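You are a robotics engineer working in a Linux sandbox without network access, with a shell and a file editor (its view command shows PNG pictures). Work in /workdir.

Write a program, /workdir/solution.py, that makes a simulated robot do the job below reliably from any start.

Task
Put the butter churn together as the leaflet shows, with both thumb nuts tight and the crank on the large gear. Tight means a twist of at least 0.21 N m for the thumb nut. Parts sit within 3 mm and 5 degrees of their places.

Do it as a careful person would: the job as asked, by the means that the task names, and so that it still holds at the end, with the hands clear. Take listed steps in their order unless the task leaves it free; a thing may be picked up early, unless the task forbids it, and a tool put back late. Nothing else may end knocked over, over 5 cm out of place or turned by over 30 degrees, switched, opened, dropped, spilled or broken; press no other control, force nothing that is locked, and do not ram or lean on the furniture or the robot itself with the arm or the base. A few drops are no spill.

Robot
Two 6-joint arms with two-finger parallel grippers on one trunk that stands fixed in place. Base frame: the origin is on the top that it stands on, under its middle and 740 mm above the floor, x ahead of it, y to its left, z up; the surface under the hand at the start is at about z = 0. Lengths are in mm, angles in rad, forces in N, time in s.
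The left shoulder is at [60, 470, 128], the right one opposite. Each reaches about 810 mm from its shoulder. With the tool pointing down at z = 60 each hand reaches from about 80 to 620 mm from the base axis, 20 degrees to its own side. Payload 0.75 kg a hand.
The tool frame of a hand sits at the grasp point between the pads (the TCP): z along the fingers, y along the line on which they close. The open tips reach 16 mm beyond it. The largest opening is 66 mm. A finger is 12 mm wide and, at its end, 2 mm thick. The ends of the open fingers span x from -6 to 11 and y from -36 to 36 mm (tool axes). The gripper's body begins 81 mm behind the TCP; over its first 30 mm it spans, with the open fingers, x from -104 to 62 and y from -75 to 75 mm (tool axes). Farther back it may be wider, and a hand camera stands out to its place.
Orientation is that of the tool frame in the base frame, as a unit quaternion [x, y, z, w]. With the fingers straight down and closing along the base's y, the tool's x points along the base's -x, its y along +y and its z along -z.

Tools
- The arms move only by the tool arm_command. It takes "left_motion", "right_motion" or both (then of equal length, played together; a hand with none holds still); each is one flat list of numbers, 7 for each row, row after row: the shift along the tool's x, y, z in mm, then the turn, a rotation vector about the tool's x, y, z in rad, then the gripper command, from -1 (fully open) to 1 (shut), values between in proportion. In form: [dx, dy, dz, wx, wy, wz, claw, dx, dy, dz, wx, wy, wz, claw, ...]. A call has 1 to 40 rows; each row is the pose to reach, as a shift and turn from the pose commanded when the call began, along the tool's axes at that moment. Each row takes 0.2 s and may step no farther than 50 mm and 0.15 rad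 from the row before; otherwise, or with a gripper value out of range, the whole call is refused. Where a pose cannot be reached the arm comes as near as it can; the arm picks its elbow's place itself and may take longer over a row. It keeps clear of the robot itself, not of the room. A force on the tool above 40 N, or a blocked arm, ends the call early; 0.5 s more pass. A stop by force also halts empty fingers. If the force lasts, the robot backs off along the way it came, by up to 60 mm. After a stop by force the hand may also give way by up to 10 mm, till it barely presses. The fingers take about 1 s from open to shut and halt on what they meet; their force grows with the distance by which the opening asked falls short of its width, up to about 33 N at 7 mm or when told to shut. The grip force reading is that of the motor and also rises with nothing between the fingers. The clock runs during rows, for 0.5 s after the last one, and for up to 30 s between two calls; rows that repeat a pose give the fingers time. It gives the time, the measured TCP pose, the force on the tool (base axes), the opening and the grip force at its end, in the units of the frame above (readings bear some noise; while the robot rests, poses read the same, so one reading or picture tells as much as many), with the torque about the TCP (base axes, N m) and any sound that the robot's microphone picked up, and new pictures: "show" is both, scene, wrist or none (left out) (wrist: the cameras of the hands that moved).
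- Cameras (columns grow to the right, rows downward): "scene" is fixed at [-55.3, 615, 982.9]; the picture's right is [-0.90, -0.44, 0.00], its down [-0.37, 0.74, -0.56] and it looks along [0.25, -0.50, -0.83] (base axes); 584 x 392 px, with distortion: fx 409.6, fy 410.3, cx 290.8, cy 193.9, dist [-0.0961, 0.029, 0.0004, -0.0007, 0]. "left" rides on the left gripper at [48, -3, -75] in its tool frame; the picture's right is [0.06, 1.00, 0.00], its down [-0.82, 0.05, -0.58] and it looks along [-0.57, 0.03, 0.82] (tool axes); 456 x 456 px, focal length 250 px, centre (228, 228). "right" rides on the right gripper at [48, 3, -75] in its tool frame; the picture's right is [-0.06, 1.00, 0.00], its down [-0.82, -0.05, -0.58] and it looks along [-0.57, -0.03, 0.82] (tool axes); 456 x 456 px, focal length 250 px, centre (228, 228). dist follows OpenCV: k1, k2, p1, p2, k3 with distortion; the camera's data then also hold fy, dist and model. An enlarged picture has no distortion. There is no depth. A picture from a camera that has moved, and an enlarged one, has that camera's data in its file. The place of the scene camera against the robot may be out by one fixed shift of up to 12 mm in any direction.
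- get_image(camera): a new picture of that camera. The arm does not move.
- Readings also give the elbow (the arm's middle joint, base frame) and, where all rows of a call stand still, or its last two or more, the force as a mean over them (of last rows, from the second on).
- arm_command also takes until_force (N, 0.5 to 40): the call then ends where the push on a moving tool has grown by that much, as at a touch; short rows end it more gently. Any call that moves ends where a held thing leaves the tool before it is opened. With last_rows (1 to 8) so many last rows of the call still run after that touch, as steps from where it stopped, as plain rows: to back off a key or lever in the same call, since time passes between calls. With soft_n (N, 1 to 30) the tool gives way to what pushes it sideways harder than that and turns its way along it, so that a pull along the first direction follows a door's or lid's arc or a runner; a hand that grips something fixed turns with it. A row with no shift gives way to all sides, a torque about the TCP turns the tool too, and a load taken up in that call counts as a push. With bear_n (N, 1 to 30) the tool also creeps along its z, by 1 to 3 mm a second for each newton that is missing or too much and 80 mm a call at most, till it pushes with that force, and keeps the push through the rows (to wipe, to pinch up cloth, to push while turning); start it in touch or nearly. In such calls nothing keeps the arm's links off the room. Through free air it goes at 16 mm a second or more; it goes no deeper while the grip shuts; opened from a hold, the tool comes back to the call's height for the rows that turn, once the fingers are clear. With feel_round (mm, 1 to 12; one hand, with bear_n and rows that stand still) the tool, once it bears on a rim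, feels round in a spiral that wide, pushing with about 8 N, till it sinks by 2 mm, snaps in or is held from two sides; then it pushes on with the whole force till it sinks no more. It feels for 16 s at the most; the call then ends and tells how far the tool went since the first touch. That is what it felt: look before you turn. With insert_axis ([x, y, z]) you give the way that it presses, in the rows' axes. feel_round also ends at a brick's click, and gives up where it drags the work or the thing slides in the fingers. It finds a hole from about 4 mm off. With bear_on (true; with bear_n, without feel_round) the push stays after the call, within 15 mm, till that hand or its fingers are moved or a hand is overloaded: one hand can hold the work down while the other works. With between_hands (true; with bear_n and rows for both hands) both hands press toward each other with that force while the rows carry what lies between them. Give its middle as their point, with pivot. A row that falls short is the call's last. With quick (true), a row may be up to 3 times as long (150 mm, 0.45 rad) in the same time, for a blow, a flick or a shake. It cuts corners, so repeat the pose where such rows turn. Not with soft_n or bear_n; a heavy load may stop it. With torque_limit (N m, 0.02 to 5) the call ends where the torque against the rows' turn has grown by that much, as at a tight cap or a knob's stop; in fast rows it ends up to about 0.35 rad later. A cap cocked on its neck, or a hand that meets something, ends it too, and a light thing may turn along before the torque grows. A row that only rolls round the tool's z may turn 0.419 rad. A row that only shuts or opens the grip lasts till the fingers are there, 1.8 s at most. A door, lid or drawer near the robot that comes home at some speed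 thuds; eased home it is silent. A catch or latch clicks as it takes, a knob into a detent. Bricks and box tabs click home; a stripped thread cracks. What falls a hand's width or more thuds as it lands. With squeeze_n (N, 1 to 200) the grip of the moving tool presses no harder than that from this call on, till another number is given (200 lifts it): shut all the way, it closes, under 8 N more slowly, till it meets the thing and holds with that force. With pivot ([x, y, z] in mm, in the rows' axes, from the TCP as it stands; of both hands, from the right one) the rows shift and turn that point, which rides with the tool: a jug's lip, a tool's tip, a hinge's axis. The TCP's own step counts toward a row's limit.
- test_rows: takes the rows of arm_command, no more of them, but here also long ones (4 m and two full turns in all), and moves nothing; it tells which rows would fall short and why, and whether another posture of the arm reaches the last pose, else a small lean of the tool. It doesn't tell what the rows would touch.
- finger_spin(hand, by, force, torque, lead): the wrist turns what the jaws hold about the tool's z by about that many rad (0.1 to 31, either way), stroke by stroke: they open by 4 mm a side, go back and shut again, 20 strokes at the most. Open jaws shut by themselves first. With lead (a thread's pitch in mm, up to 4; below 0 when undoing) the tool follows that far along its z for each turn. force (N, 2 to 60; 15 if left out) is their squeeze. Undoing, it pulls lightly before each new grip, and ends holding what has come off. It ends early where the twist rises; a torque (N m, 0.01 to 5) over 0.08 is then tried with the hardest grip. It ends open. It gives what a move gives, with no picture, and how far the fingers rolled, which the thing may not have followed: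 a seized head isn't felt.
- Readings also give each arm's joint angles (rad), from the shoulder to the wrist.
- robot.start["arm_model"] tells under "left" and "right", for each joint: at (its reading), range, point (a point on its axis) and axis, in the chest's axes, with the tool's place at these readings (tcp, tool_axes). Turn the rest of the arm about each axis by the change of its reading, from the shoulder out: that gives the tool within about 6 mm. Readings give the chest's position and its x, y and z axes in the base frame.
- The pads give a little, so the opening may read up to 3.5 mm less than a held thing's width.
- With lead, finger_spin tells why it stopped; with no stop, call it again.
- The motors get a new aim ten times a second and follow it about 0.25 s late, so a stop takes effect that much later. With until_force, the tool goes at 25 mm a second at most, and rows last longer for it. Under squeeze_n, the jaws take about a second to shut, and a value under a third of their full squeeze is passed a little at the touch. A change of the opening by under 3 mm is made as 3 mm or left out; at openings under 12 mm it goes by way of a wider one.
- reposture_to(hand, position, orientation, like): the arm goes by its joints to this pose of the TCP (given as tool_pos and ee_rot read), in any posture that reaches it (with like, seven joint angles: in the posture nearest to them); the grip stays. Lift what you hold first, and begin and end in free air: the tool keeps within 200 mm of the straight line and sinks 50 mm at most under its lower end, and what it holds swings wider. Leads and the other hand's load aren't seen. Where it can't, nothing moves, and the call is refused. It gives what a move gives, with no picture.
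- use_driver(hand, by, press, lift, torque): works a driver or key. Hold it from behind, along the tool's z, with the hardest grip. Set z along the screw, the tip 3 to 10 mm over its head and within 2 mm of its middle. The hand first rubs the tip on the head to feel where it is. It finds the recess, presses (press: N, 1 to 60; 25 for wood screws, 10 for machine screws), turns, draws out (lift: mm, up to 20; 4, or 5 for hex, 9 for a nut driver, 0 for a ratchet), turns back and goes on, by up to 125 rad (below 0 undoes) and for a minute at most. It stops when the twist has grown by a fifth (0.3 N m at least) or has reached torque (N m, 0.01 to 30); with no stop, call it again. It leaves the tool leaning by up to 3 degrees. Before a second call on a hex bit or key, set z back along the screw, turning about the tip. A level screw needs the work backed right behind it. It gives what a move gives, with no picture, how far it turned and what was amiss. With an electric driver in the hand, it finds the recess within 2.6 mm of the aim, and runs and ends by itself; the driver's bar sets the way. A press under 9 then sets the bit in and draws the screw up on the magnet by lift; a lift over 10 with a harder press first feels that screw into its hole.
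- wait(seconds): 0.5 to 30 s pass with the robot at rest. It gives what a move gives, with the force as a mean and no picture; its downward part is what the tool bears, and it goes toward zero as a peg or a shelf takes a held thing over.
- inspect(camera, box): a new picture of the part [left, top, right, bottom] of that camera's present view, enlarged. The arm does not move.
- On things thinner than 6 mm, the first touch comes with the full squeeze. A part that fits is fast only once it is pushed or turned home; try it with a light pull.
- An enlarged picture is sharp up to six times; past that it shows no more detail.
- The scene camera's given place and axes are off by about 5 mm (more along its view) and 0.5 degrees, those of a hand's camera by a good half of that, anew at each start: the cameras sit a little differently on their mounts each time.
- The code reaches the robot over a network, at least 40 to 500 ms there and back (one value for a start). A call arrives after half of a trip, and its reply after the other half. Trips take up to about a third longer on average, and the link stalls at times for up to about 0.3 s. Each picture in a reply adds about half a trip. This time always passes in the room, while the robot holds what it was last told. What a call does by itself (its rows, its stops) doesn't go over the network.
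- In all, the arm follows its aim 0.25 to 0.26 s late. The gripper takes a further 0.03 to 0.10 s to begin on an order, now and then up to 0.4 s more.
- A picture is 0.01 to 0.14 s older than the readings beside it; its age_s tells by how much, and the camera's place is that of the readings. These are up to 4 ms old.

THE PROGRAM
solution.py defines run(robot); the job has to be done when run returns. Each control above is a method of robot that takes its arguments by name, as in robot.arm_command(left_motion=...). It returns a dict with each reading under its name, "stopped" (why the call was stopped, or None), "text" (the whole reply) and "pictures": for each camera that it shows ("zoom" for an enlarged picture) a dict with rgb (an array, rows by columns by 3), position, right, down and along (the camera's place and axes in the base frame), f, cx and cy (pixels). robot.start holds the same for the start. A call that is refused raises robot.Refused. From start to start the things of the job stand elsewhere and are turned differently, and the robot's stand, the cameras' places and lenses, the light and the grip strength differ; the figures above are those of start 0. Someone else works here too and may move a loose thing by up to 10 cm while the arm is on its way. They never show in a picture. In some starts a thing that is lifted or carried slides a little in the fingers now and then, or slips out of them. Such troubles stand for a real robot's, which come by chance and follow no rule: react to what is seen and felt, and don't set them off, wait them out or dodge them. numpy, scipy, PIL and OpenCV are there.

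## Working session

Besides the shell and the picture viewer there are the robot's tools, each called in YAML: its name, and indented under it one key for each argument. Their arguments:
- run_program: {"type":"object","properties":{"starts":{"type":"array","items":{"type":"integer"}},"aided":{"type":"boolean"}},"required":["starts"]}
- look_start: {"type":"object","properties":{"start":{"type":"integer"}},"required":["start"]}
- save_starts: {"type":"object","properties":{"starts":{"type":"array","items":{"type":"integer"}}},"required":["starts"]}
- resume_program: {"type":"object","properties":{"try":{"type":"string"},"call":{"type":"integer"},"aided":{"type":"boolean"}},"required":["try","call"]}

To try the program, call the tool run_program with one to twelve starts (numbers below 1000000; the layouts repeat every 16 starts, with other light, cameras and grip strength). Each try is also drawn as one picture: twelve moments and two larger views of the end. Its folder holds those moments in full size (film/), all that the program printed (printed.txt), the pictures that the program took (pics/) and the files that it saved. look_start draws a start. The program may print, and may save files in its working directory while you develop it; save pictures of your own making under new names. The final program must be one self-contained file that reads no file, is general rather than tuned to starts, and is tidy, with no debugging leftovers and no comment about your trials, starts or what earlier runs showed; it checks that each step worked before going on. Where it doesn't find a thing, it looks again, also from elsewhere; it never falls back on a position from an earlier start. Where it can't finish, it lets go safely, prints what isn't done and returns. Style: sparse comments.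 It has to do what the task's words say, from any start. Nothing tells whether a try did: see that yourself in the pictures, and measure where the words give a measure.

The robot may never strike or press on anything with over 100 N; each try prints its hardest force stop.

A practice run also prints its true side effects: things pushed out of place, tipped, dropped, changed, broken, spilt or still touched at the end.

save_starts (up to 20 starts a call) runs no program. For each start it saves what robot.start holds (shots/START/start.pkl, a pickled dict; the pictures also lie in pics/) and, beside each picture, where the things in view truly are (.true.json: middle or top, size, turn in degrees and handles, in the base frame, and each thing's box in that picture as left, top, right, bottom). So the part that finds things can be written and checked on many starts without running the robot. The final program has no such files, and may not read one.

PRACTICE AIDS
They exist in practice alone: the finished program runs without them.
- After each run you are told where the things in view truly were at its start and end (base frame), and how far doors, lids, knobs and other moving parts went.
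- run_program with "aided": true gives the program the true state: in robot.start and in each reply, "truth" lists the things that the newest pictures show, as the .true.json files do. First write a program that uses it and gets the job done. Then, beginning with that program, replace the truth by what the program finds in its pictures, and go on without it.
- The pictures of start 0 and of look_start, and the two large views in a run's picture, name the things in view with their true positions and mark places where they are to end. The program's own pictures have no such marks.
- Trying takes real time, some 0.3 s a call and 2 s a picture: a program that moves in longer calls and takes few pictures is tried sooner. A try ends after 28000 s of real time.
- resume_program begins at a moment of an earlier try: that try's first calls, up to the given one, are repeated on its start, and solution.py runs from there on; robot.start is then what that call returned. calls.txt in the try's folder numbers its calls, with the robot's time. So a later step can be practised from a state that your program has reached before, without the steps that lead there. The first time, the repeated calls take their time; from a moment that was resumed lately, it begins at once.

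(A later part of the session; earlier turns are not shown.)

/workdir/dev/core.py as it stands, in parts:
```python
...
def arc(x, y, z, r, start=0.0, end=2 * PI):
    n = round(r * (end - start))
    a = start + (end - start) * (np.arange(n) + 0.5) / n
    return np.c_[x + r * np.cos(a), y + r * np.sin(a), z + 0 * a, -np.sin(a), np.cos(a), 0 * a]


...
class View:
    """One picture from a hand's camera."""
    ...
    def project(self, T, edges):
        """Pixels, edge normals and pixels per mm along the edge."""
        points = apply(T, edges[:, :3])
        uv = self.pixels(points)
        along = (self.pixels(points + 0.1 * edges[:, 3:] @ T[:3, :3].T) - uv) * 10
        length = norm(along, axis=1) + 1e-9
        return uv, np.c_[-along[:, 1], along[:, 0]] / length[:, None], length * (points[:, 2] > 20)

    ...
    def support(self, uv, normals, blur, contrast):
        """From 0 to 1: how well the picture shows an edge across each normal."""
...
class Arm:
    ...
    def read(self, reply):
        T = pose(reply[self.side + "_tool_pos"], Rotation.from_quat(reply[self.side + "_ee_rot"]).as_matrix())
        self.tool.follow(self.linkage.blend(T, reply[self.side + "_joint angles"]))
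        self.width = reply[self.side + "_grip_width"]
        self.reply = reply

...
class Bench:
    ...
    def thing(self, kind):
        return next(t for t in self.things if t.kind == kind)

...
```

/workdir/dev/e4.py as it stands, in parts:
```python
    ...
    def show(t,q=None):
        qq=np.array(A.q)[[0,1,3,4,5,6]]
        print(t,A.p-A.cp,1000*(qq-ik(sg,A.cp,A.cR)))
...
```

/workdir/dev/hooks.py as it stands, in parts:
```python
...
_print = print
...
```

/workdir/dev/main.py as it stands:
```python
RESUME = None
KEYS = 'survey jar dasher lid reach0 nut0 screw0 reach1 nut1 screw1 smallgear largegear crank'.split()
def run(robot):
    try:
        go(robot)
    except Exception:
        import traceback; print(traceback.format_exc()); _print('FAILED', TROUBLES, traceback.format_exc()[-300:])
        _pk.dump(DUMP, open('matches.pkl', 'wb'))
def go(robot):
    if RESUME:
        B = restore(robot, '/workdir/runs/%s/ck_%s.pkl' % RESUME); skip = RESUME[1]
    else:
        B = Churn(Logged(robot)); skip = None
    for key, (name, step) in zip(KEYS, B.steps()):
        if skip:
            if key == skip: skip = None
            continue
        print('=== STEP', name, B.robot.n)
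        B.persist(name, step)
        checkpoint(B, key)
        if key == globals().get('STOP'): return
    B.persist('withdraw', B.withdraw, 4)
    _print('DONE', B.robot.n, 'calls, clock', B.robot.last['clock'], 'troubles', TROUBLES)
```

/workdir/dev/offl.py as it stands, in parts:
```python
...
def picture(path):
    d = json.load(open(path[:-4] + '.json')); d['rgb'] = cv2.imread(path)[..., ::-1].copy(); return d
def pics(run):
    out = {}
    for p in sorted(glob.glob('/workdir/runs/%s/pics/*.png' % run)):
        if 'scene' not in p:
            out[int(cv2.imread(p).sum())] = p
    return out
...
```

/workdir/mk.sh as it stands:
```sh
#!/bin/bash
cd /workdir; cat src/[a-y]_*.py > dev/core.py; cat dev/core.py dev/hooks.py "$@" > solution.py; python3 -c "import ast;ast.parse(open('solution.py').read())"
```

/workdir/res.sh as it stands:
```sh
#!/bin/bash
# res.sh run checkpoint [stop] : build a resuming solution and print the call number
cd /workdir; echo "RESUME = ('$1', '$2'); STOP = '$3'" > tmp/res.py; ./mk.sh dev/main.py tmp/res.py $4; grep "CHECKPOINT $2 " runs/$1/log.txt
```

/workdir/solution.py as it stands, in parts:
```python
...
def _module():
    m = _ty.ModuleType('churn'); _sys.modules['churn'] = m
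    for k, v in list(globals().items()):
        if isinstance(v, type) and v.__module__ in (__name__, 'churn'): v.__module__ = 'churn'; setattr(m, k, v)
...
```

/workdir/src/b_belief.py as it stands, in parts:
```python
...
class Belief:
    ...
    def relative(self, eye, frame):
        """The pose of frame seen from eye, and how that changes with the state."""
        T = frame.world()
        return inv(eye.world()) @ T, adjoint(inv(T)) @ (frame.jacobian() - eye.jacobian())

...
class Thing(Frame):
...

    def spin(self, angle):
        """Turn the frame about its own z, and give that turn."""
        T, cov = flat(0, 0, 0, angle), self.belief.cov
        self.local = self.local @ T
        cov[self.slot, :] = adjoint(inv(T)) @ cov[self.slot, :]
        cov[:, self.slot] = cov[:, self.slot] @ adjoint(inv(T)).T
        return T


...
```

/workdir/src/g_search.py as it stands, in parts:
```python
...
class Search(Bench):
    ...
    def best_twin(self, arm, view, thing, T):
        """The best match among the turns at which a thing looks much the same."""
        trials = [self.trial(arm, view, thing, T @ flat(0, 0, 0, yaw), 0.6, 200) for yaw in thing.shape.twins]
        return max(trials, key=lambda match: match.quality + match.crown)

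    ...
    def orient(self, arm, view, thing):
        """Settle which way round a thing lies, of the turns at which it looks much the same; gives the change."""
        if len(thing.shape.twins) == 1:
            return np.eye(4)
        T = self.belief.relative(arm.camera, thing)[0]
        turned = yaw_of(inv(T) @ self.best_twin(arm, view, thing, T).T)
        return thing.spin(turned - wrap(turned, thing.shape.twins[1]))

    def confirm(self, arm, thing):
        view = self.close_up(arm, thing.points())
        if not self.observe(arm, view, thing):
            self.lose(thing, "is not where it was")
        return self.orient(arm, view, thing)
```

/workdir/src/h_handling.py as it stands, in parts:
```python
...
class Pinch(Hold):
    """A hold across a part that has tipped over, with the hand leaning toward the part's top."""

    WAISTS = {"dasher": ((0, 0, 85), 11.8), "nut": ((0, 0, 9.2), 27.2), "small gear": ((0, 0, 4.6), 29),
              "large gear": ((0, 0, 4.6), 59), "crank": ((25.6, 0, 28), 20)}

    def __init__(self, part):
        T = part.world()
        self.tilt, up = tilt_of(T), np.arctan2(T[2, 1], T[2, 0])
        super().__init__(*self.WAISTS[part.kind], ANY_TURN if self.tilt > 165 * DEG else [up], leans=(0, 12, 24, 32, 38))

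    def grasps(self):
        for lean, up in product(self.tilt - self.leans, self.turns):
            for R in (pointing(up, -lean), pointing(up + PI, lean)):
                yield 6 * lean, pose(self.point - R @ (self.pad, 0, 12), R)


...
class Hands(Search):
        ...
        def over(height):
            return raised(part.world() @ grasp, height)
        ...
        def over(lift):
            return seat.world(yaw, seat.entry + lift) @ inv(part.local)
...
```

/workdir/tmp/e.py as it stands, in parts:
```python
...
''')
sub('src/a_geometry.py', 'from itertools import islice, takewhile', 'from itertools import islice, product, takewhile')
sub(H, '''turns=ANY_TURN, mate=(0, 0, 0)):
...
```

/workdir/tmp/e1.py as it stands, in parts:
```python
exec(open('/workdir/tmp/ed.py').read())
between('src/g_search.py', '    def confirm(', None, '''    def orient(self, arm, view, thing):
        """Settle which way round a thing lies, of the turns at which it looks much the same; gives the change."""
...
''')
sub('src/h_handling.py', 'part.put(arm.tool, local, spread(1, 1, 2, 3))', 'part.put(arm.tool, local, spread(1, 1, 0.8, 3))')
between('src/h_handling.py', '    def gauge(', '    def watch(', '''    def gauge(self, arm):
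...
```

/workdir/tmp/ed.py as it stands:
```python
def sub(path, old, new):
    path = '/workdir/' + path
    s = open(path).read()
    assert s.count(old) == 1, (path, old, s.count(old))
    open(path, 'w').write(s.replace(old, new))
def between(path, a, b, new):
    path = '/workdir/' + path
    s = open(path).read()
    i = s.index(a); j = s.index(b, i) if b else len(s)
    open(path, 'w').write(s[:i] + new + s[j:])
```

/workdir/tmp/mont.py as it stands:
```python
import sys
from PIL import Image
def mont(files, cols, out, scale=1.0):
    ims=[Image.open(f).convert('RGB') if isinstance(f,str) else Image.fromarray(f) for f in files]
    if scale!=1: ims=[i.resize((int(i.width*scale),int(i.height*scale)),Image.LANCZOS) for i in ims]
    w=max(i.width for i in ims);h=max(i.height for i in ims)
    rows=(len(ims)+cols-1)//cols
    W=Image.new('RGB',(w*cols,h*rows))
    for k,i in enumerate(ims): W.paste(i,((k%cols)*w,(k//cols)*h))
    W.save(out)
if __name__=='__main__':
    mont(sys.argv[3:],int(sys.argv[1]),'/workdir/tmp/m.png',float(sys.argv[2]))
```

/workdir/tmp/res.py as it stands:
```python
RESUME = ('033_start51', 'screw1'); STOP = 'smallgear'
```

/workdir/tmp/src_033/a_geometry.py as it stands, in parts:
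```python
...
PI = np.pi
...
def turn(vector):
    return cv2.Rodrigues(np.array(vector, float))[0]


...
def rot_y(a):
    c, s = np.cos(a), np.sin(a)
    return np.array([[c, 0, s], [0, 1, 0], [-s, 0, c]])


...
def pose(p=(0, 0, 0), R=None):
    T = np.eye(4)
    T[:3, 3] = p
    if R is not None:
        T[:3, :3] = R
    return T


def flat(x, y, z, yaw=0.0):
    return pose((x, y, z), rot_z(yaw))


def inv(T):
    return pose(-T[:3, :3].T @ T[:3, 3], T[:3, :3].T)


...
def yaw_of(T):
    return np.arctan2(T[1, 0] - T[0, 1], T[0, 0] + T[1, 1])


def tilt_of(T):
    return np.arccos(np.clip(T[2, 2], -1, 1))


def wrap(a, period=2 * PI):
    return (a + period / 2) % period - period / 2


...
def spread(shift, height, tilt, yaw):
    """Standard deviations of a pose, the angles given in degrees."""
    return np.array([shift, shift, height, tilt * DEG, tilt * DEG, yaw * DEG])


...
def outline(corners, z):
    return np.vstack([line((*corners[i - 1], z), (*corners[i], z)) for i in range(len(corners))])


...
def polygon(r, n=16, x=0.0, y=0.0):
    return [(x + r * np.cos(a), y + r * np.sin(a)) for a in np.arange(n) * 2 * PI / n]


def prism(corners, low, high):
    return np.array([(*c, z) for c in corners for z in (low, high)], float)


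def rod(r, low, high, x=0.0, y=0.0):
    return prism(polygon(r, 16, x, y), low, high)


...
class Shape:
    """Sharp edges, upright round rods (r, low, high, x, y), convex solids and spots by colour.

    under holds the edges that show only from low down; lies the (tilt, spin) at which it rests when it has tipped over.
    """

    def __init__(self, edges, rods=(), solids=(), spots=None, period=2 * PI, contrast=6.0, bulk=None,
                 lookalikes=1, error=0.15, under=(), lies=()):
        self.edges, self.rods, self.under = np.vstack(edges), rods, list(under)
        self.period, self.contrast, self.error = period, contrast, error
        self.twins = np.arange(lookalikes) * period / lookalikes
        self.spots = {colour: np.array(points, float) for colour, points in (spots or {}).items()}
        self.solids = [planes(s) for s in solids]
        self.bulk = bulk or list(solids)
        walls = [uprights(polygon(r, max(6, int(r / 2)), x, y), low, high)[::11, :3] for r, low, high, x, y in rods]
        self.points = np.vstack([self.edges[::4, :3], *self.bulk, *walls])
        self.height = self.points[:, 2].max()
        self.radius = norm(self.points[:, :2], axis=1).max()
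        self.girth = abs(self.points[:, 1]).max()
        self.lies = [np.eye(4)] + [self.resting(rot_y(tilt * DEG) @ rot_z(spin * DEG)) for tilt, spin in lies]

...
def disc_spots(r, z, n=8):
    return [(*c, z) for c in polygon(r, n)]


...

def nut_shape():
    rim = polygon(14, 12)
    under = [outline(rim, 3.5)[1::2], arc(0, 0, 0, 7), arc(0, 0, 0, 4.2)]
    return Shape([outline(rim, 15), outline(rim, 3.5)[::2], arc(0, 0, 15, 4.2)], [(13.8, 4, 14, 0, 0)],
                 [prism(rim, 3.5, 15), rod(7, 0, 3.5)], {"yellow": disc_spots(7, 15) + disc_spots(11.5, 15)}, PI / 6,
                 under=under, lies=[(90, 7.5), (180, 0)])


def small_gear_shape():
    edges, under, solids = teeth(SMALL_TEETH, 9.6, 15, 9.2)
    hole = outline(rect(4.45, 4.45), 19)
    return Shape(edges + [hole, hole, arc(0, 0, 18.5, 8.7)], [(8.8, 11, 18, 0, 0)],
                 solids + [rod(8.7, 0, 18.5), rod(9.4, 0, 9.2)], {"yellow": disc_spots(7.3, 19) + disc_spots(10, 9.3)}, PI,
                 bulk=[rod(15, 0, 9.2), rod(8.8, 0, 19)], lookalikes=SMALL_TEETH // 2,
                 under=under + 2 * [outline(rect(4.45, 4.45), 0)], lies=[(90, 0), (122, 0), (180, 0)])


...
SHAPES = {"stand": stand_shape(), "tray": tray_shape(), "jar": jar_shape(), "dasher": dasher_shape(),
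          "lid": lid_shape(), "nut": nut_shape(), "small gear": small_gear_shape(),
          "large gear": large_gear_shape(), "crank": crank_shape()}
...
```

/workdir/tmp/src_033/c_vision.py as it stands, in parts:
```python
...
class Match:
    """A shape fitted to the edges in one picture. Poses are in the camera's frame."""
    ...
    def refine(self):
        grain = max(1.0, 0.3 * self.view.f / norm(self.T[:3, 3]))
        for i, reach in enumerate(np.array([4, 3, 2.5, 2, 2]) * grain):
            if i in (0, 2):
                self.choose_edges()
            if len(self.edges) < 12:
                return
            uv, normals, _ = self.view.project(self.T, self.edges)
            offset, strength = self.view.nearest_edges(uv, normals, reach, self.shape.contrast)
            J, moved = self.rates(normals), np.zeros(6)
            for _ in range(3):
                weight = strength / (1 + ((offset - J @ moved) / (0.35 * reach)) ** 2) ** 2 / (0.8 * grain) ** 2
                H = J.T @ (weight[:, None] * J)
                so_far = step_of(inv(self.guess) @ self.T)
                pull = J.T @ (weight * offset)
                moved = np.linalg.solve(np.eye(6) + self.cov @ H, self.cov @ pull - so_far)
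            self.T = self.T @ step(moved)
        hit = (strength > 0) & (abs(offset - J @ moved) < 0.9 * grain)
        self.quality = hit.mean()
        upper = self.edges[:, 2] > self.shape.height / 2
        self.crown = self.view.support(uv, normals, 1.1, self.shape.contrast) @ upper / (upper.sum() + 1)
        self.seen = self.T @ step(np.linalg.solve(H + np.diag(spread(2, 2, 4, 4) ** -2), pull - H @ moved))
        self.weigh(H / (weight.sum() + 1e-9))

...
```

```bash
cd /workdir && sed -n 311,475p runs/040_start61/log.txt | grep -v "see . \(tray\|jar\|dasher\|crank\|large\|small\)" | cut -c1-150
```

```text
=== STEP put on the second thumb nut 334
    339 see l stand f250 n85 q0.91 m0.30 [-0.14 -2.42  0.01] [-0.03 -0.03  0.11]
    339 see l lid f250 n313 q0.99 m0.60 [ 0.36 -1.97  0.04] [ 0.02  0.1  -0.06]
    340 see l stand f540 n178 q0.93 m0.52 [0.02 0.43 0.17] [ 0.1  -0.02  0.03]
    340 see l stand f540 n178 q0.94 m0.52 [0.02 0.36 0.14] [ 0.08 -0.01  0.02]
  [plan] 340 left nut cost 3.9 lean 12 yaw -6
  [plan] 340 right nut cost inf
    344 see l nut f250 n97 q0.95 m0.82 [ 0.19 -0.06  1.38] [-0.06 -0.35 -0.03]
    345 see l nut f1295 n129 q0.95 m0.82 [-0.58  0.14  1.32] [-0.01 -0.07  0.08]
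    347 see l nut f1163 n128 q0.96 m0.82 [-0.85  0.45  0.54] [0.06 0.09 0.05]
  [seize] 351 w 25.1 gf 22.9 off [-0.32 -1.03  0.08  0.19  0.   -0.36]
    353 see l nut f965 n102 q1.00 m0.82 [0.45 0.   0.31] [-0.26  0.23 -4.64]
  [gauge] 353 True w 25.1 in hand (-3.4 0.5 20.3 | -11.9 2.4 yaw -11.0)
  !! STOP 354 stopped in row 7 (left hand): the held thing left the tool; the commanded pose is now the measured one
  >> 354 arm_command stopped in row 7 (left hand): the held thing left the tool; the commanded pose is now the measured one
  ## TROUBLE the left arm was stopped: stopped in row 7 (left hand): the held thing left the tool; the commanded pose is now the measured one
Could not yet put on the second thumb nut: the left arm was stopped: stopped in row 7 (left hand): the held thing left the tool; the commanded pose is
    361 see l stand f250 n141 q0.96 m0.00 [-0.15 -0.62  0.06] [-0.05  0.   -0.02]
    362 examine nut f1499 n139 q0.78 (363.9 201.9 0.9 | -0.3 0.7 yaw 42.1)
  362 FOUND nut (363.9 201.9 0.9 | -0.3 0.8 yaw 42.1)
    365 see l stand f250 n80 q0.85 m0.30 [ 0.59  0.4  -0.28] [ 0.02 -0.04  0.07]
    365 see l lid f250 n247 q0.99 m0.59 [0.38 0.25 0.11] [-0.12  0.12 -0.02]
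    366 see l stand f542 n170 q0.97 m0.59 [-0.15  0.24  0.11] [0.06 0.05 0.07]
    366 see l stand f542 n170 q0.97 m0.59 [-0.06  0.16  0.09] [0.04 0.01 0.07]
  [plan] 366 left nut cost 4.7 lean 12 yaw -93
  [plan] 366 right nut cost inf
    370 see l stand f250 n272 q0.85 m0.53 [-0.26 -0.37  0.17] [-0.01  0.03 -0.09]
    370 see l lid f250 n36 q0.94 m0.00 [-0.38 -0.57  0.63] [0.01 0.06 0.01]
    370 see l nut f250 n95 q0.79 m0.60 [ 0.07 -0.52 -1.08] [-0.1   0.24  0.15]
    371 see l nut f1295 n138 q0.83 m0.62 [-0.21  0.07 -0.51] [ 0.38 -0.02 -0.16]
    373 see l nut f1163 n129 q0.78 m0.67 [ 0.19 -0.24  0.32] [ 0.29 -0.36 -0.02]
  [seize] 377 w 25.1 gf 23.4 off [-0.51 -0.21 -1.05  0.04  0.23  0.2 ]
  !! STOP 378 stopped in row 6 (left hand): the held thing left the tool; the commanded pose is now the measured one
  >> 378 arm_command stopped in row 6 (left hand): the held thing left the tool; the commanded pose is now the measured one
  ## TROUBLE the left arm was stopped: stopped in row 6 (left hand): the held thing left the tool; the commanded pose is now the measured one
Could not yet put on the second thumb nut: the left arm was stopped: stopped in row 6 (left hand): the held thing left the tool; the commanded pose is
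    385 see l stand f250 n212 q0.83 m0.00 [ 0.1   0.23 -0.52] [ 0.03 -0.04 -0.1 ]
    385 see l lid f250 n57 q0.98 m0.00 [ 0.36  0.18 -0.22] [-0.03  0.06  0.02]
    386 examine nut f1499 n124 q0.85 (364.8 202.0 0.6 | -5.7 -1.5 yaw 47.0)
  386 FOUND nut (364.8 202.0 0.6 | -5.7 -1.5 yaw 47.0)
    389 see l stand f250 n188 q0.82 m0.28 [-0.35 -0.   -0.04] [ 0.02 -0.04 -0.05]
    389 see l lid f250 n326 q0.94 m0.56 [ 0.15  0.06 -0.27] [-0.03  0.    0.06]
    389 see l nut f250 n54 q0.93 m0.63 [0.07 0.19 0.37] [-0.02 -0.02  0.29]
    390 see l stand f545 n271 q0.81 m0.51 [ 0.01 -0.22  0.2 ] [-0.08 -0.    0.03]
    390 see l stand f545 n271 q0.81 m0.51 [-0.   -0.16  0.18] [-0.06  0.    0.03]
  [plan] 390 left nut cost 5.3 lean 12 yaw 2
  [plan] 390 right nut cost inf
    394 see l nut f250 n93 q0.13 m0.07 [-0.02  0.63 -0.14] [-0.43 -0.13 -0.22]
    395 see l nut f1442 n130 q0.00 m0.00 [0. 0. 0.] [0. 0. 0.]
  ## TROUBLE the nut is not where it was
Could not yet put on the second thumb nut: the nut is not where it was
    401 see l stand f250 n254 q0.93 m0.61 [-0.   -0.45 -0.26] [-0.02 -0.01  0.05]
    402 examine nut f1499 n141 q0.81 (400.1 247.4 0.7 | -0.9 -0.1 yaw 1.8)
  402 FOUND nut (400.1 247.4 0.7 | -1.0 -0.1 yaw 1.7)
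    405 see l stand f250 n77 q0.91 m0.24 [ 0.8  -0.06 -0.27] [ 0.01 -0.03  0.02]
    405 see l lid f250 n247 q0.99 m0.62 [ 0.36  0.27 -0.02] [-0.09  0.1   0.08]
    406 see l stand f545 n170 q0.97 m0.59 [-0.2   0.22  0.1 ] [0.06 0.06 0.06]
    406 see l stand f545 n170 q0.97 m0.59 [-0.08  0.16  0.11] [0.04 0.02 0.06]
  [plan] 406 left nut cost 4.7 lean 12 yaw -73
  [plan] 406 right nut cost inf
    410 see l stand f250 n45 q0.82 m0.00 [-0.68  0.35  0.38] [-0.02  0.03 -0.06]
    410 see l nut f250 n96 q0.81 m0.72 [ 0.63  0.56 -0.17] [-0.89 -0.16  0.2 ]
    411 see l nut f1295 n138 q0.82 m0.67 [-0.27 -0.01 -0.12] [0.12 0.81 0.03]
    413 see l nut f1163 n128 q0.84 m0.66 [ 0.01 -0.05 -0.01] [0.11 0.29 0.05]
  [seize] 421 w 25.1 gf 23.4 off [-1.11  0.19 -1.02 -0.23 -0.16 -0.19]
    423 see l nut f965 n102 q0.75 m0.60 [ 0.57 -1.96 -0.35] [ 0.09 -0.04  7.21]
    423 see l nut f965 n103 q0.78 m0.60 [ 0.62 -2.07 -0.44] [-0.03 -0.13  7.08]
    423 see l nut f965 n101 q0.78 m0.59 [ 0.7  -2.34 -0.68] [-0.31 -0.17  7.12]
    423 see l nut f965 n102 q0.77 m0.59 [ 0.7  -2.35 -0.7 ] [-0.3  -0.13  7.57]
    423 see l nut f965 n102 q0.77 m0.60 [ 0.71 -2.37 -0.72] [-0.31 -0.12  7.8 ]
  [gauge] 423 True w 25.1 in hand (-0.9 4.5 22.4 | -2.2 11.6 yaw -80.1)
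    427 see l nut f982 n102 q0.78 m0.45 [ 0.09 -0.24 -0.3 ] [ 0.04 -0.06  1.94]
    427 see l nut f982 n102 q0.77 m0.45 [ 0.1  -0.26 -0.31] [ 0.02 -0.07  2.03]
    427 see l nut f982 n102 q0.77 m0.45 [ 0.11 -0.27 -0.32] [ 0.01 -0.08  2.16]
    427 see l nut f982 n102 q0.78 m0.46 [ 0.1  -0.25 -0.31] [ 0.02 -0.09  2.41]
    427 see l nut f982 n102 q0.77 m0.46 [ 0.11 -0.26 -0.31] [ 0.01 -0.1   2.62]
  [gauge] 427 True w 25.1 in hand (-0.8 4.7 22.6 | -2.0 11.7 yaw -81.3)
    428 see l lid f250 n210 q0.95 m0.30 [ 0.03  0.1  -0.17] [-0.04  0.09 -0.33]
    428 see l nut f250 n91 q0.77 m0.43 [ 0.09 -0.44 -0.46] [-0.39 -0.16  0.47]
    429 see l lid f277 n225 q0.91 m0.26 [ 0.02  0.04 -0.31] [-0.05  0.1   0.02]
    429 see l nut f277 n100 q0.73 m0.42 [ 0.09 -0.34 -0.34] [-0.54 -0.03  0.48]
    432 see l stand f360 n173 q0.87 m0.00 [-0.11 -1.11  0.72] [-0.11 -0.01  0.01]
    432 see l lid f360 n184 q0.88 m0.00 [-0.13 -0.74  0.15] [ 0.27 -0.05  0.36]
    432 see l nut f360 n103 q0.72 m0.50 [0.02 0.43 0.41] [ 0.65 -0.02  0.44]
  [approach] 432 (0.2 -0.2 14.9 | -0.0 -0.9 yaw -14.9) want yaw 345
    437 dip to 3.5 from [ 0.03  0.72 13.83  0.09] got [ 0.11 -0.8   0.93  0.12]
    439 see l stand f313 n176 q0.84 m0.48 [ 0.21 -0.24  0.76] [-0.06 -0.02 -0.03]
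    439 see l lid f313 n157 q0.89 m0.00 [ 0.02 -0.29  0.39] [ 0.03  0.05 -0.03]
    439 see l nut f313 n102 q0.74 m0.50 [0.03 0.1  0.06] [ 0.18 -0.11  0.42]
  [lower] 439 (-0.2 -0.6 -1.2 | 0.2 -0.1 yaw -15.0)
    443 see l stand f389 n138 q0.88 m0.00 [ 0.17 -0.28  0.57] [-0.08 -0.03 -0.09]
    443 see l lid f389 n198 q0.90 m0.00 [-0.05 -0.33  0.06] [ 0.03 -0.02  0.15]
    443 see l nut f389 n96 q0.98 m0.71 [-0.42  1.51 -8.72] [0.95 0.23 0.48]
    446 see l stand f612 n145 q0.92 m0.67 [-0.36  0.85  0.11] [0.09 0.1  0.04]
    446 see l lid f612 n236 q0.89 m0.00 [ 0.2  -0.09 -0.32] [-0.23  0.12 -0.04]
    446 see l nut f612 n97 q0.92 m0.68 [ 0.16 -1.43 -2.28] [-0.34 -0.4  -0.02]
  [sits] 446 nut False (-0.3 0.9 -9.9 | -0.1 -0.4 yaw -14.6)
    449 see l stand f250 n75 q0.87 m0.38 [ 0.26  0.82 -0.17] [0.01 0.01 0.12]
    449 see l lid f250 n235 q0.99 m0.55 [0.28 1.16 0.11] [-0.08  0.09 -0.02]
    449 see l nut f250 n55 q0.91 m0.71 [-0.08  0.18  0.05] [ 0.3  -0.02  0.34]
    450 see l stand f553 n156 q0.92 m0.59 [-0.17  0.14  0.07] [0.04 0.06 0.01]
    450 see l stand f553 n156 q0.92 m0.59 [-0.07  0.09  0.09] [0.02 0.03 0.02]
  [plan] 450 left nut cost 6.9 lean 12 yaw -56
  [plan] 450 right nut cost 9.5 lean 24 yaw -86
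    454 see l stand f250 n82 q0.83 m0.40 [ 0.84 -1.26  0.3 ] [-0.13 -0.1  -0.  ]
    454 see l lid f250 n206 q0.95 m0.48 [ 0.13 -0.66 -0.12] [0.03 0.02 0.08]
    454 see l nut f250 n78 q0.94 m0.73 [ 0.49 -0.34 -0.59] [-0.32 -0.24 -0.11]
    455 see l nut f1325 n112 q1.00 m0.70 [-0.04 -0.32 -0.21] [-0.36  0.22  0.04]
    457 see l nut f1175 n94 q1.00 m0.69 [-0.52  0.07 -0.35] [ 0.08  0.21 -0.02]
  [seize] 465 w 25.1 gf 22.5 off [-0.35  0.51 -1.    0.05 -0.12 -0.05]
    467 see l nut f974 n101 q0.80 m0.50 [ 0.18 -0.9  -0.29] [-0.35  0.1   4.66]
    467 see l nut f974 n101 q0.80 m0.50 [ 0.25 -1.16 -0.52] [-0.62  0.06  4.72]
    467 see l nut f974 n101 q0.80 m0.50 [ 0.27 -1.24 -0.58] [-0.7   0.08  4.77]
    467 see l nut f974 n101 q0.81 m0.50 [ 0.27 -1.27 -0.61] [-0.74  0.11  4.91]
    467 see l nut f974 n101 q0.81 m0.50 [ 0.26 -1.27 -0.61] [-0.73  0.11  5.03]
  [gauge] 467 True w 25.1 in hand (-0.8 3.9 22.0 | -2.4 11.4 yaw -78.5)
    470 see l nut f974 n101 q0.81 m0.45 [ 0.06 -0.35 -0.33] [-0.27 -0.02  1.05]
    470 see l nut f974 n101 q0.81 m0.44 [ 0.07 -0.39 -0.36] [-0.31 -0.02  1.1 ]
    470 see l nut f974 n101 q0.80 m0.45 [ 0.07 -0.4  -0.37] [-0.33 -0.03  1.17]
    470 see l nut f974 n101 q0.80 m0.44 [ 0.08 -0.42 -0.39] [-0.34 -0.04  1.29]
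    470 see l nut f974 n101 q0.80 m0.43 [ 0.08 -0.42 -0.39] [-0.34 -0.07  1.39]
  [gauge] 470 True w 25.1 in hand (-0.8 4.1 22.3 | -2.3 11.2 yaw -79.2)
    471 see l lid f250 n235 q0.93 m0.38 [-0.03 -0.36  0.37] [-0.1   0.06 -0.25]
    471 see l nut f250 n91 q0.75 m0.40 [ 0.11 -0.38 -0.37] [-0.46 -0.12  0.37]
    472 see l lid f276 n240 q0.91 m0.28 [-0.03 -0.03 -0.08] [-0.06  0.11  0.01]
    472 see l nut f276 n100 q0.72 m0.40 [ 0.07 -0.27 -0.24] [-0.32 -0.1   0.36]
    476 see l stand f356 n161 q0.86 m0.00 [ 0.02 -1.15  0.79] [-0.12  0.02 -0.03]
    476 see l lid f356 n179 q0.85 m0.00 [-0.05 -0.69  0.22] [ 0.23 -0.02  0.17]
    476 see l nut f356 n101 q0.71 m0.48 [0.04 0.25 0.19] [0.43 0.03 0.3 ]
  [approach] 476 (0.4 0.6 13.8 | -0.2 -0.7 yaw -15.2) want yaw 345
    478 dip to 3.5 from [ 0.04  0.69 14.12 -0.18] got [-0.15  0.12  3.44 -0.15]
    480 see l stand f310 n165 q0.83 m0.42 [ 0.02 -0.57  0.56] [-0.11 -0.01 -0.05]
    480 see l lid f310 n158 q0.80 m0.00 [ 0.17 -0.2   0.2 ] [0.05 0.08 0.01]
    480 see l nut f310 n101 q0.72 m0.48 [0.02 0.1  0.04] [ 0.07 -0.13  0.31]
  [lower] 480 (-0.2 0.1 -1.4 | 0.0 -0.3 yaw -15.1)
    484 see l stand f395 n146 q0.90 m0.00 [ 0.1  -0.33  0.51] [-0.07 -0.01 -0.09]
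    484 see l lid f395 n191 q0.83 m0.00 [-0.01 -0.5   0.24] [0.11 0.   0.12]
    484 see l nut f395 n96 q0.97 m0.73 [-0.53  0.77 -9.26] [0.76 0.43 2.09]
    487 see l stand f636 n252 q0.87 m0.53 [-0.51  0.67  0.  ] [ 0.18  0.08 -0.09]
    487 see l lid f636 n414 q0.89 m0.64 [ 0.2   0.31 -0.14] [-0.12 -0.11  0.02]
    487 see l nut f636 n102 q0.95 m0.76 [ 0.9  -1.54 -2.24] [-0.85 -0.38  0.39]
  [sits] 487 nut False (1.0 1.0 -9.9 | -0.2 -0.1 yaw -13.1)
    490 see l stand f250 n231 q0.75 m0.22 [-0.29  0.49 -0.  ] [ 0.   -0.01 -0.27]
    490 see l lid f250 n259 q0.94 m0.00 [ 0.13  0.71 -0.18] [-0.24 -0.01  0.22]
```

```bash
cd /workdir && python3 tmp/mont.py 4 0.5 runs/040_start61/ov{0347,0353,0362,0373,0402,0413,0423,0439,0443,0446,0455,0467}.jpg
```

```text
(no output)
```

View /workdir/tmp/m.png

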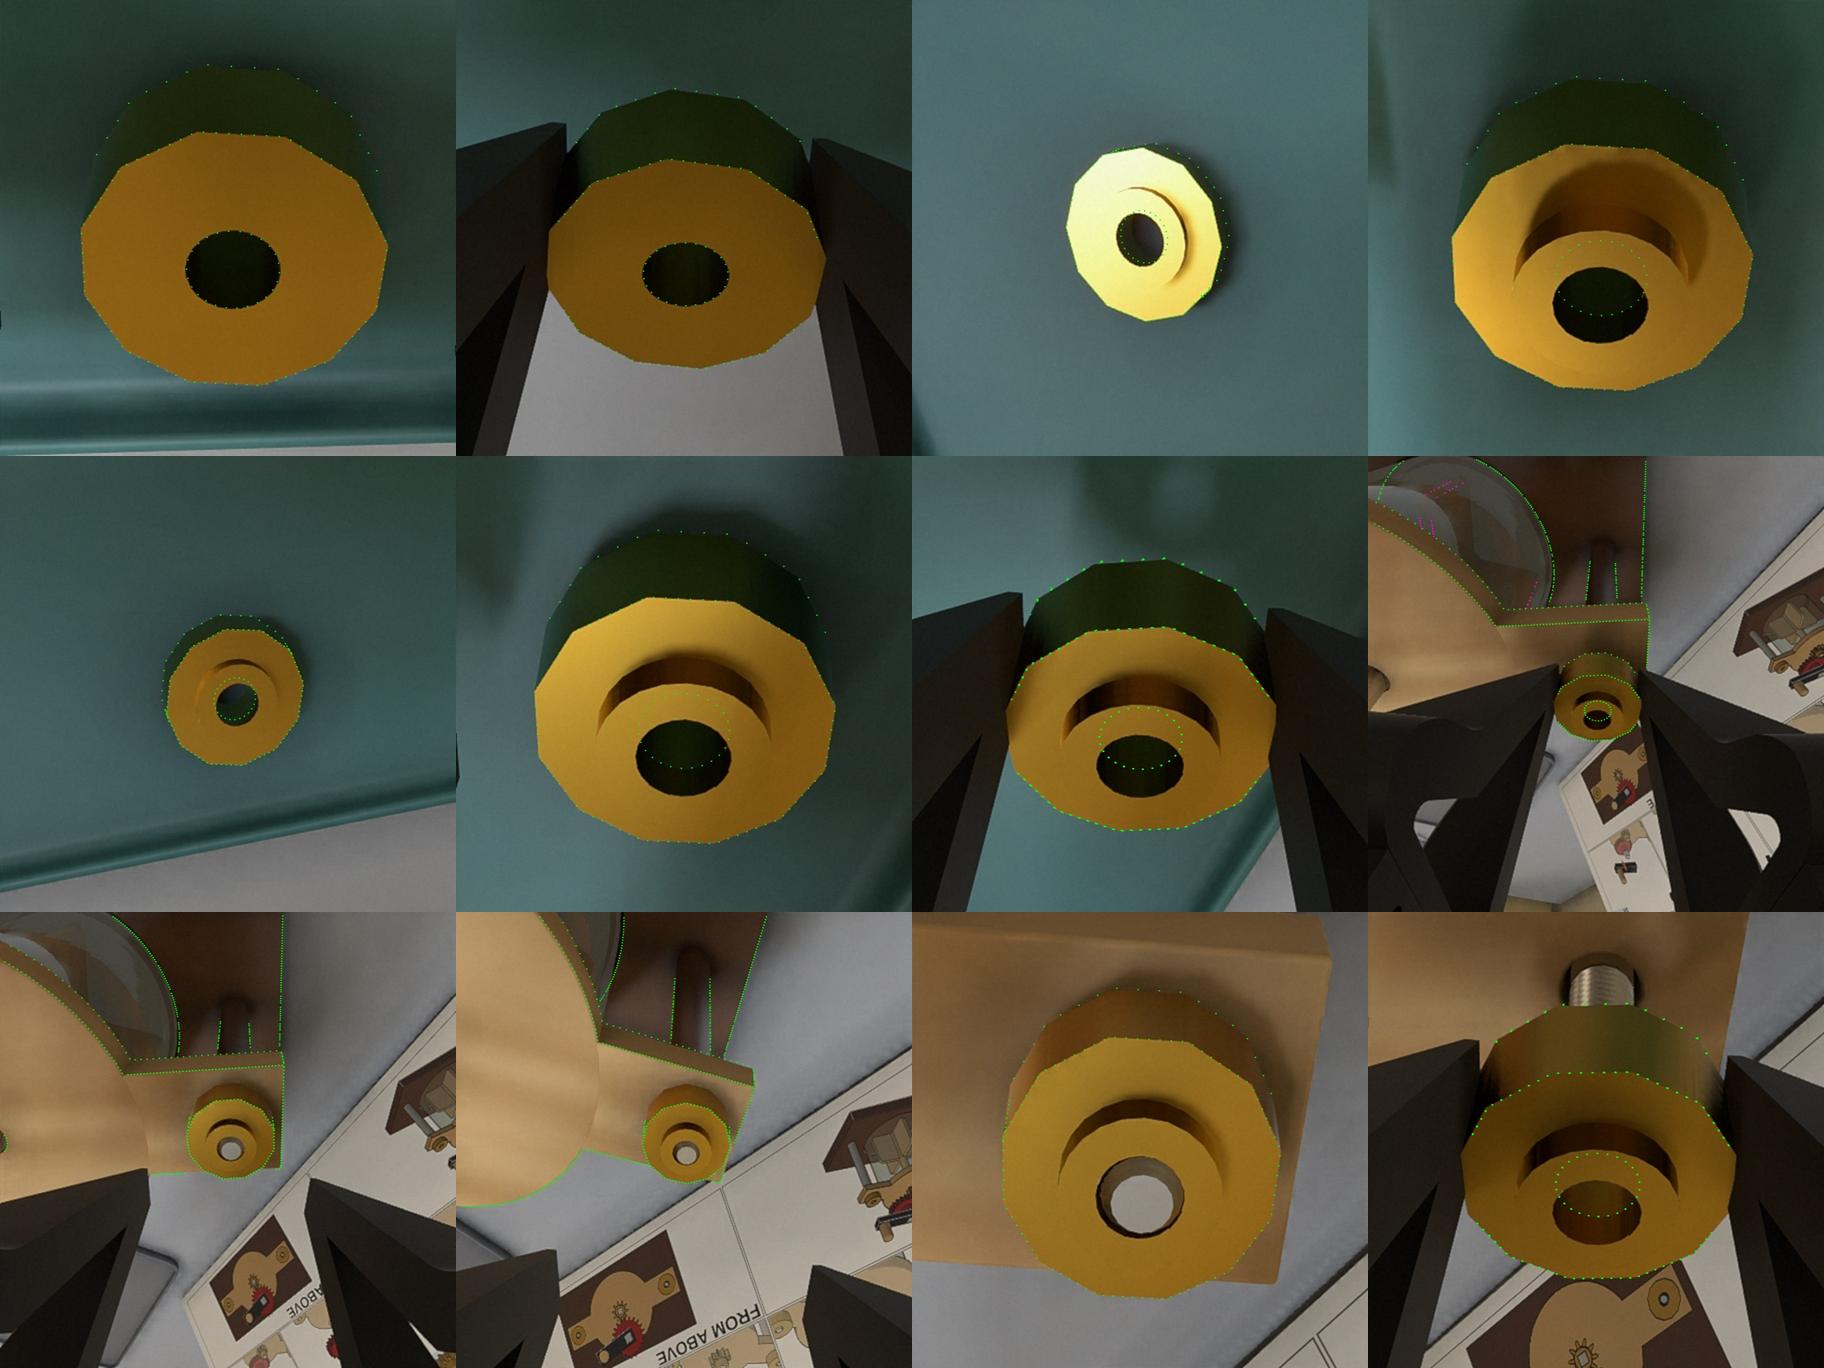

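```bash
cd /workdir && cat dev/offl.py; cat tmp/exoff.py; ls runs/040_start61/pics | sed -n '100,104p'; ls runs/040_start61/*.pkl; cat runs/040_start61/pics/$(ls runs/040_start61/pics | grep zoom.json | head -1)
```

```text
import sys, glob, json, pickle, types
src = open('/workdir/dev/core.py').read() + open('/workdir/dev/hooks.py').read().replace("def print(*a, **k):", "def _unused(*a, **k):")
exec(src)
def picture(path):
    d = json.load(open(path[:-4] + '.json')); d['rgb'] = cv2.imread(path)[..., ::-1].copy(); return d
def pics(run):
    out = {}
    for p in sorted(glob.glob('/workdir/runs/%s/pics/*.png' % run)):
        if 'scene' not in p:
            out[int(cv2.imread(p).sum())] = p
    return out
def ck(run, name):
    _module(); B, n = pickle.load(open('/workdir/runs/%s/ck_%s.pkl' % (run, name), 'rb'))
    for t in B.things: t.shape = SHAPES[t.kind]
    return B
def draw(view, T, edges, scale=2, col=(0, 255, 0), im=None):
    if im is None: im = cv2.resize(view.rgb, None, fx=scale, fy=scale, interpolation=cv2.INTER_CUBIC)
    for u in view.pixels(apply(T, edges[:, :3])):
        cv2.circle(im, (int((u[0] + .5) * scale * 16 - 8), int((u[1] + .5) * scale * 16 - 8)), 14, col, -1, cv2.LINE_AA, 4)
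    return im
def save(ims, cols):
    while len(ims) % cols: ims.append(ims[0] * 0)
    cv2.imwrite('/workdir/tmp/m.png', np.vstack([np.hstack(ims[i:i + cols]) for i in range(0, len(ims), cols)])[..., ::-1])
exec(open('/workdir/dev/offl.py').read())
_module()
import os; os.chdir('/workdir/tmp')
class R: n = 0
ims = []
for f in sys.argv[1:]:
    B, side, rgb, fo, centre, k, guesses = pickle.load(open('/workdir/' + f, 'rb'))
    B.robot = R()
    for t in B.things: t.shape = SHAPES[t.kind]
    arm = next(a for a in B.arms if a.side == side)
    v = View(dict(rgb=rgb, f=fo, cx=centre[0] + .5, cy=centre[1] + .5))
    for rep in range(2):
        m = _examine0(B, arm, v, B.things[k], guesses)
        _print(f, B.things[k].kind, '%.2f' % m.quality, P6(arm.camera.world() @ m.T))
137_zoom.png
139_zoom.json
139_zoom.png
141_zoom.json
141_zoom.png
runs/040_start61/ck_dasher.pkl
runs/040_start61/ck_jar.pkl
runs/040_start61/ck_lid.pkl
runs/040_start61/ck_nut0.pkl
runs/040_start61/ck_reach0.pkl
runs/040_start61/ck_reach1.pkl
runs/040_start61/ck_screw0.pkl
runs/040_start61/ck_survey.pkl
runs/040_start61/ex0150.pkl
runs/040_start61/ex0362.pkl
runs/040_start61/ex0386.pkl
runs/040_start61/ex0402.pkl
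runs/040_start61/matches.pkl
runs/040_start61/moves.pkl
{"position": [239.6, 312.6, 416.9], "right": [0.8326, 0.5538, -0.0104], "down": [0.3977, -0.5845, 0.7072], "along": [0.3856, -0.593, -0.7069], "f": 666.5, "cx": 424.0, "cy": 301.3, "age_s": 0.021}
```

```bash
cd /workdir && cat > tmp/nutflip.py <<'EOF'
exec(open('/workdir/dev/offl.py').read())
import os
def load(run, kind='nut'):
    P = pics(run); out = {}
    for k, T, q, fo, s, n, side, held, fitted, edges in pickle.load(open('/workdir/runs/%s/matches.pkl' % run, 'rb')):
        if k == kind and q > .55 and s in P and fo > 600: out[n] = (T, q, P[s], held, fitted)
    return out
if __name__ == '__main__':
    D = load('040_start61')
    for n in (371, 373, 411, 413, 423, 455, 457, 467):
        T, q, p, held, fitted = D[n]; v = View(picture(p))
        def sc(r, z):
            uv, nr, _ = v.project(T, arc(0, 0, z, r)); return v.support(uv, nr, 1.1, 6).mean()
        best = max((sc(r, z), r, z) for r in np.arange(6.5, 8.6, .1) for z in np.arange(17, 20.5, .1))
        hole = max((sc(r, z), r, z) for r in np.arange(3.8, 4.6, .05) for z in np.arange(14, 20.5, .1))
        _print(n, 'collar %.2f r %.1f z %.1f' % best, 'hole %.2f r %.2f z %.1f' % hole)
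EOF
python3 tmp/nutflip.py
```

```text
371 collar 0.51 r 8.0 z 19.0 hole 0.85 r 4.25 z 19.1
373 collar 0.37 r 7.9 z 18.9 hole 0.89 r 4.25 z 19.0
411 collar 0.44 r 7.9 z 18.9 hole 0.91 r 4.25 z 19.1
413 collar 0.36 r 7.8 z 18.6 hole 0.89 r 4.25 z 19.1
423 collar 0.41 r 8.5 z 19.9 hole 0.88 r 4.30 z 19.1
455 collar 0.38 r 8.0 z 19.0 hole 0.85 r 4.30 z 19.0
457 collar 0.32 r 7.9 z 18.8 hole 0.80 r 4.30 z 19.0
467 collar 0.38 r 8.5 z 20.0 hole 0.81 r 4.30 z 19.1
```

```bash
cd /workdir && python3 - <<'EOF'
exec(open('tmp/ed.py').read())
between('src/a_geometry.py', 'def nut_shape():', 'def small_gear_shape', '''def nut_shape():
    rim = polygon(14, 12)
    under = [outline(rim, 4)[1::2], arc(0, 0, 0, 8)[::2]] + 2 * [arc(0, 0, 0, 4.25)]
    return Shape([outline(rim, 15), outline(rim, 4)[::2]] + 2 * [arc(0, 0, 15, 4.25)], [(13.8, 4.5, 14, 0, 0)],
                 [prism(rim, 4, 15), rod(8, 0, 4)], {"yellow": disc_spots(7, 15) + disc_spots(11.5, 15)}, PI / 6,
                 under=under, lies=[(90, 7.5), (180, 0)], flips=[pose((0, 0, 19), rot_y(PI))])


''')
sub('src/a_geometry.py', 'lookalikes=1, error=0.15, under=(), lies=()):', 'lookalikes=1, error=0.15, under=(), lies=(), flips=()):')
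sub('src/a_geometry.py', '''        self.twins = np.arange(lookalikes) * period / lookalikes
''', '''        self.pitch, self.flips = period / lookalikes, list(flips)
        self.twins = [flat(0, 0, 0, k * self.pitch) for k in range(lookalikes)]
''')
sub('src/a_geometry.py', '''    under holds the edges that show only from low down; lies the (tilt, spin) at which it rests when it has tipped over.
''', '''    under holds the edges that show only from low down, lies the (tilt, spin) at which it rests when it has
    tipped over, and flips the poses in which it looks much the same upside down.
''')
sub('src/b_belief.py', '''    def spin(self, angle):
        """Turn the frame about its own z, and give that turn."""
        T, cov = flat(0, 0, 0, angle), self.belief.cov
''', '''    def twins(self):
        """The changes of pose that hardly show."""
        return self.shape.twins + (self.shape.flips if self.strayed else [])

    def spin(self, T):
        """Change the pose by T, keeping the doubt as it is; gives T."""
        cov = self.belief.cov
''')
sub('src/c_vision.py', "        upper = self.edges[:, 2] > self.shape.height / 2\n", "        upper = (self.edges[:, 2] > self.shape.height / 2) == (inv(self.T)[2, 3] > 0)\n")
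sub('src/g_search.py', "T @ flat(0, 0, 0, yaw), 0.6, 200) for yaw in thing.shape.twins]", "T @ twin, 0.6, 200) for twin in thing.twins()]")
between('src/g_search.py', "        if len(thing.shape.twins) == 1:", "    def confirm(", '''        if len(thing.twins()) == 1:
            return np.eye(4)
        T = self.belief.relative(arm.camera, thing)[0]
        change = inv(T) @ self.best_twin(arm, view, thing, T).T
        if tilt_of(change) > PI / 2:
            return thing.spin(thing.shape.flips[0])
        return thing.spin(flat(0, 0, 0, yaw_of(change) - wrap(yaw_of(change), thing.shape.pitch)))

''')
sub('src/h_handling.py', '"nut": ((0, 0, 9.2), 27.2)', '"nut": ((0, 0, 9.5), 27.2)')
EOF
./mk.sh dev/main.py; cat > tmp/nutflip2.py <<'EOF'
__name__ = 'x'
exec(open('/workdir/tmp/nutflip.py').read())
S = SHAPES['nut']
for run in ('040_start61', '033_start45', '033_start50', '033_start53', '030_start12'):
    D = load(run); out = []
    for n, (T, q, p, held, fitted) in D.items():
        if fitted and run[:3] != '040' or n > 470 and run[:3] == '040': continue
        v = View(picture(p)); r = []
        for tw in S.twins + S.flips:
            m = Match(v, S, T @ tw, np.diag(spread(.5, .5, .5, 3) ** 2), []).run(200); r += [m.quality, m.crown]
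        out.append('%d%s %.2f/%.2f' % (n, 'h' if held else 'f' if fitted else '', r[0] + r[1], r[2] + r[3]))
    _print(run, '; '.join(out))
EOF
python3 tmp/nutflip2.py; python3 tmp/exoff.py runs/040_start61/ex0{362,386,402}.pkl
```

```text
040_start61 217 1.66/1.10; 219 1.69/1.05; 225h 1.62/1.03; 229h 1.44/0.96; 345 1.79/0.99; 347 1.81/0.99; 353h 1.70/0.99; 371 1.25/1.72; 373 1.27/1.71; 411 1.26/1.73; 413 1.24/1.70; 423h 1.16/1.58; 427h 1.07/1.47; 446f 1.09/1.61; 455f 1.19/1.64; 457f 1.14/1.59; 467h 1.15/1.52; 470h 1.11/1.50
033_start45 188 1.75/1.08; 190 1.76/1.07; 196h 1.61/0.99; 200h 1.45/0.95; 320 1.81/1.02; 322 1.84/1.02; 327h 1.67/0.99; 331h 1.58/0.92
033_start50 225 1.81/1.17; 231 1.81/1.14; 237h 1.66/1.09; 242h 1.52/0.91; 366 1.83/1.08; 369 1.81/1.15; 379h 1.77/1.02; 383h 1.75/1.01
033_start53 224 1.75/1.06; 226 1.75/1.08; 232h 1.74/1.07; 236h 1.58/1.04; 366 1.83/1.11; 368 1.84/1.15; 377h 1.78/1.02; 381h 1.68/0.94
030_start12 318 1.81/1.10; 320 1.75/1.04; 326h 1.73/1.07; 330h 1.70/1.05; 455 1.73/1.01; 457 1.79/1.03; 467h 1.78/1.04; 471h 1.60/0.90
runs/040_start61/ex0362.pkl nut 0.86 (363.8 202.1 20.1 | TILT 180 toward -31)
runs/040_start61/ex0362.pkl nut 0.86 (363.9 202.1 20.1 | TILT 180 toward -24)
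runs/040_start61/ex0386.pkl nut 0.86 (363.2 201.5 20.5 | TILT 180 toward 59)
runs/040_start61/ex0386.pkl nut 0.86 (363.2 201.5 20.5 | TILT 180 toward 60)
runs/040_start61/ex0402.pkl nut 0.88 (399.7 247.3 20.2 | TILT 180 toward 9)
runs/040_start61/ex0402.pkl nut 0.88 (399.7 247.3 20.2 | TILT 180 toward 8)
```

```bash
cd /workdir && mkdir -p runs/x61 && cat > tmp/mkck.py <<'EOF'
exec(open('/workdir/dev/offl.py').read())
_module()
import os
src, dst, n = sys.argv[1:]
B = pickle.load(open(src, 'rb'))[0]
pickle.dump((B, int(n)), open(dst, 'wb'))
EOF
python3 tmp/mkck.py runs/040_start61/ex0402.pkl runs/x61/ck_reach1.pkl 402; touch runs/x61/log.txt; ./res.sh x61 reach1 screw1; tail -1 solution.py
```

```text
RESUME = ('x61', 'reach1'); STOP = 'screw1'
```

resume_program:
  try: "040_start61"
  call: 402

```text
start 61: the program ran to its end; ended at 974 s after 69 calls; force stops 0; side effects: churn nut1 is still touched; picture: runs/041_start61/film.png
truly, at the start (base frame, mm): churn stand middle [296.0, -18.0, 82.0], turned -146.0 degrees; churn jar middle [247.0, 202.0, 64.0], turned 77.0 degrees; churn dasher middle [302.0, 349.0, 77.0], turned -57.0 degrees; churn lid middle [374.0, -319.0, 22.0], turned -88.0 degrees; small gear middle [282.0, -307.0, 14.0], turned -88.0 degrees; large gear middle [240.0, -248.0, 22.0], turned -88.0 degrees; churn crank middle [229.0, -374.0, 26.0], turned -88.0 degrees; thumb nut middle [400.0, 263.0, 12.0], turned 70.0 degrees; thumb nut middle [287.0, -406.0, 12.0], turned -143.0 degrees; teal prep tray middle [307.0, 266.0, 6.0], turned -89.0 degrees; grey prep tray middle [312.0, -321.0, 6.0], turned -88.0 degrees; churn leaflet middle [563.0, -44.0, 133.0], turned -93.0 degrees
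truly, at the end (base frame, mm): churn stand middle [295.0, -18.0, 82.0], turned -146.0 degrees; churn jar middle [295.0, -19.0, 76.0], turned 105.0 degrees; churn dasher middle [295.0, -18.0, 95.0], turned -72.0 degrees; churn lid middle [295.0, -18.0, 148.0], turned -147.0 degrees; small gear middle [282.0, -307.0, 14.0], turned -88.0 degrees; large gear middle [240.0, -248.0, 22.0], turned -88.0 degrees; churn crank middle [229.0, -374.0, 26.0], turned -88.0 degrees; thumb nut middle [171.0, 124.0, 39.0], turned 133.0 degrees; thumb nut middle [224.0, -65.0, 155.0], turned -105.0 degrees; teal prep tray middle [308.0, 266.0, 6.0], turned -89.0 degrees; churn leaflet middle [563.0, -44.0, 133.0], turned -93.0 degrees
FAILED ['the right arm has no clear way', 'the right arm has no clear way', 'the right arm has no clear way', 'the right arm has no clear way', 'the right arm has no clear way', 'the right arm has no clear way', 'the right arm has no clear way', 'the right arm has no clear way'] Traceback (most recent call last):
  File "solution.py", line 2135, in run
    go(robot)
    ~~^^^^^^^
  File "solution.py", line 2149, in go
    B.persist(name, step)
    ~~~~~~~~~^^^^^^^^^^^^
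  File "solution.py", line 1978, in persist
    raise Halt("no try worked")
churn.Halt: no try worked
```

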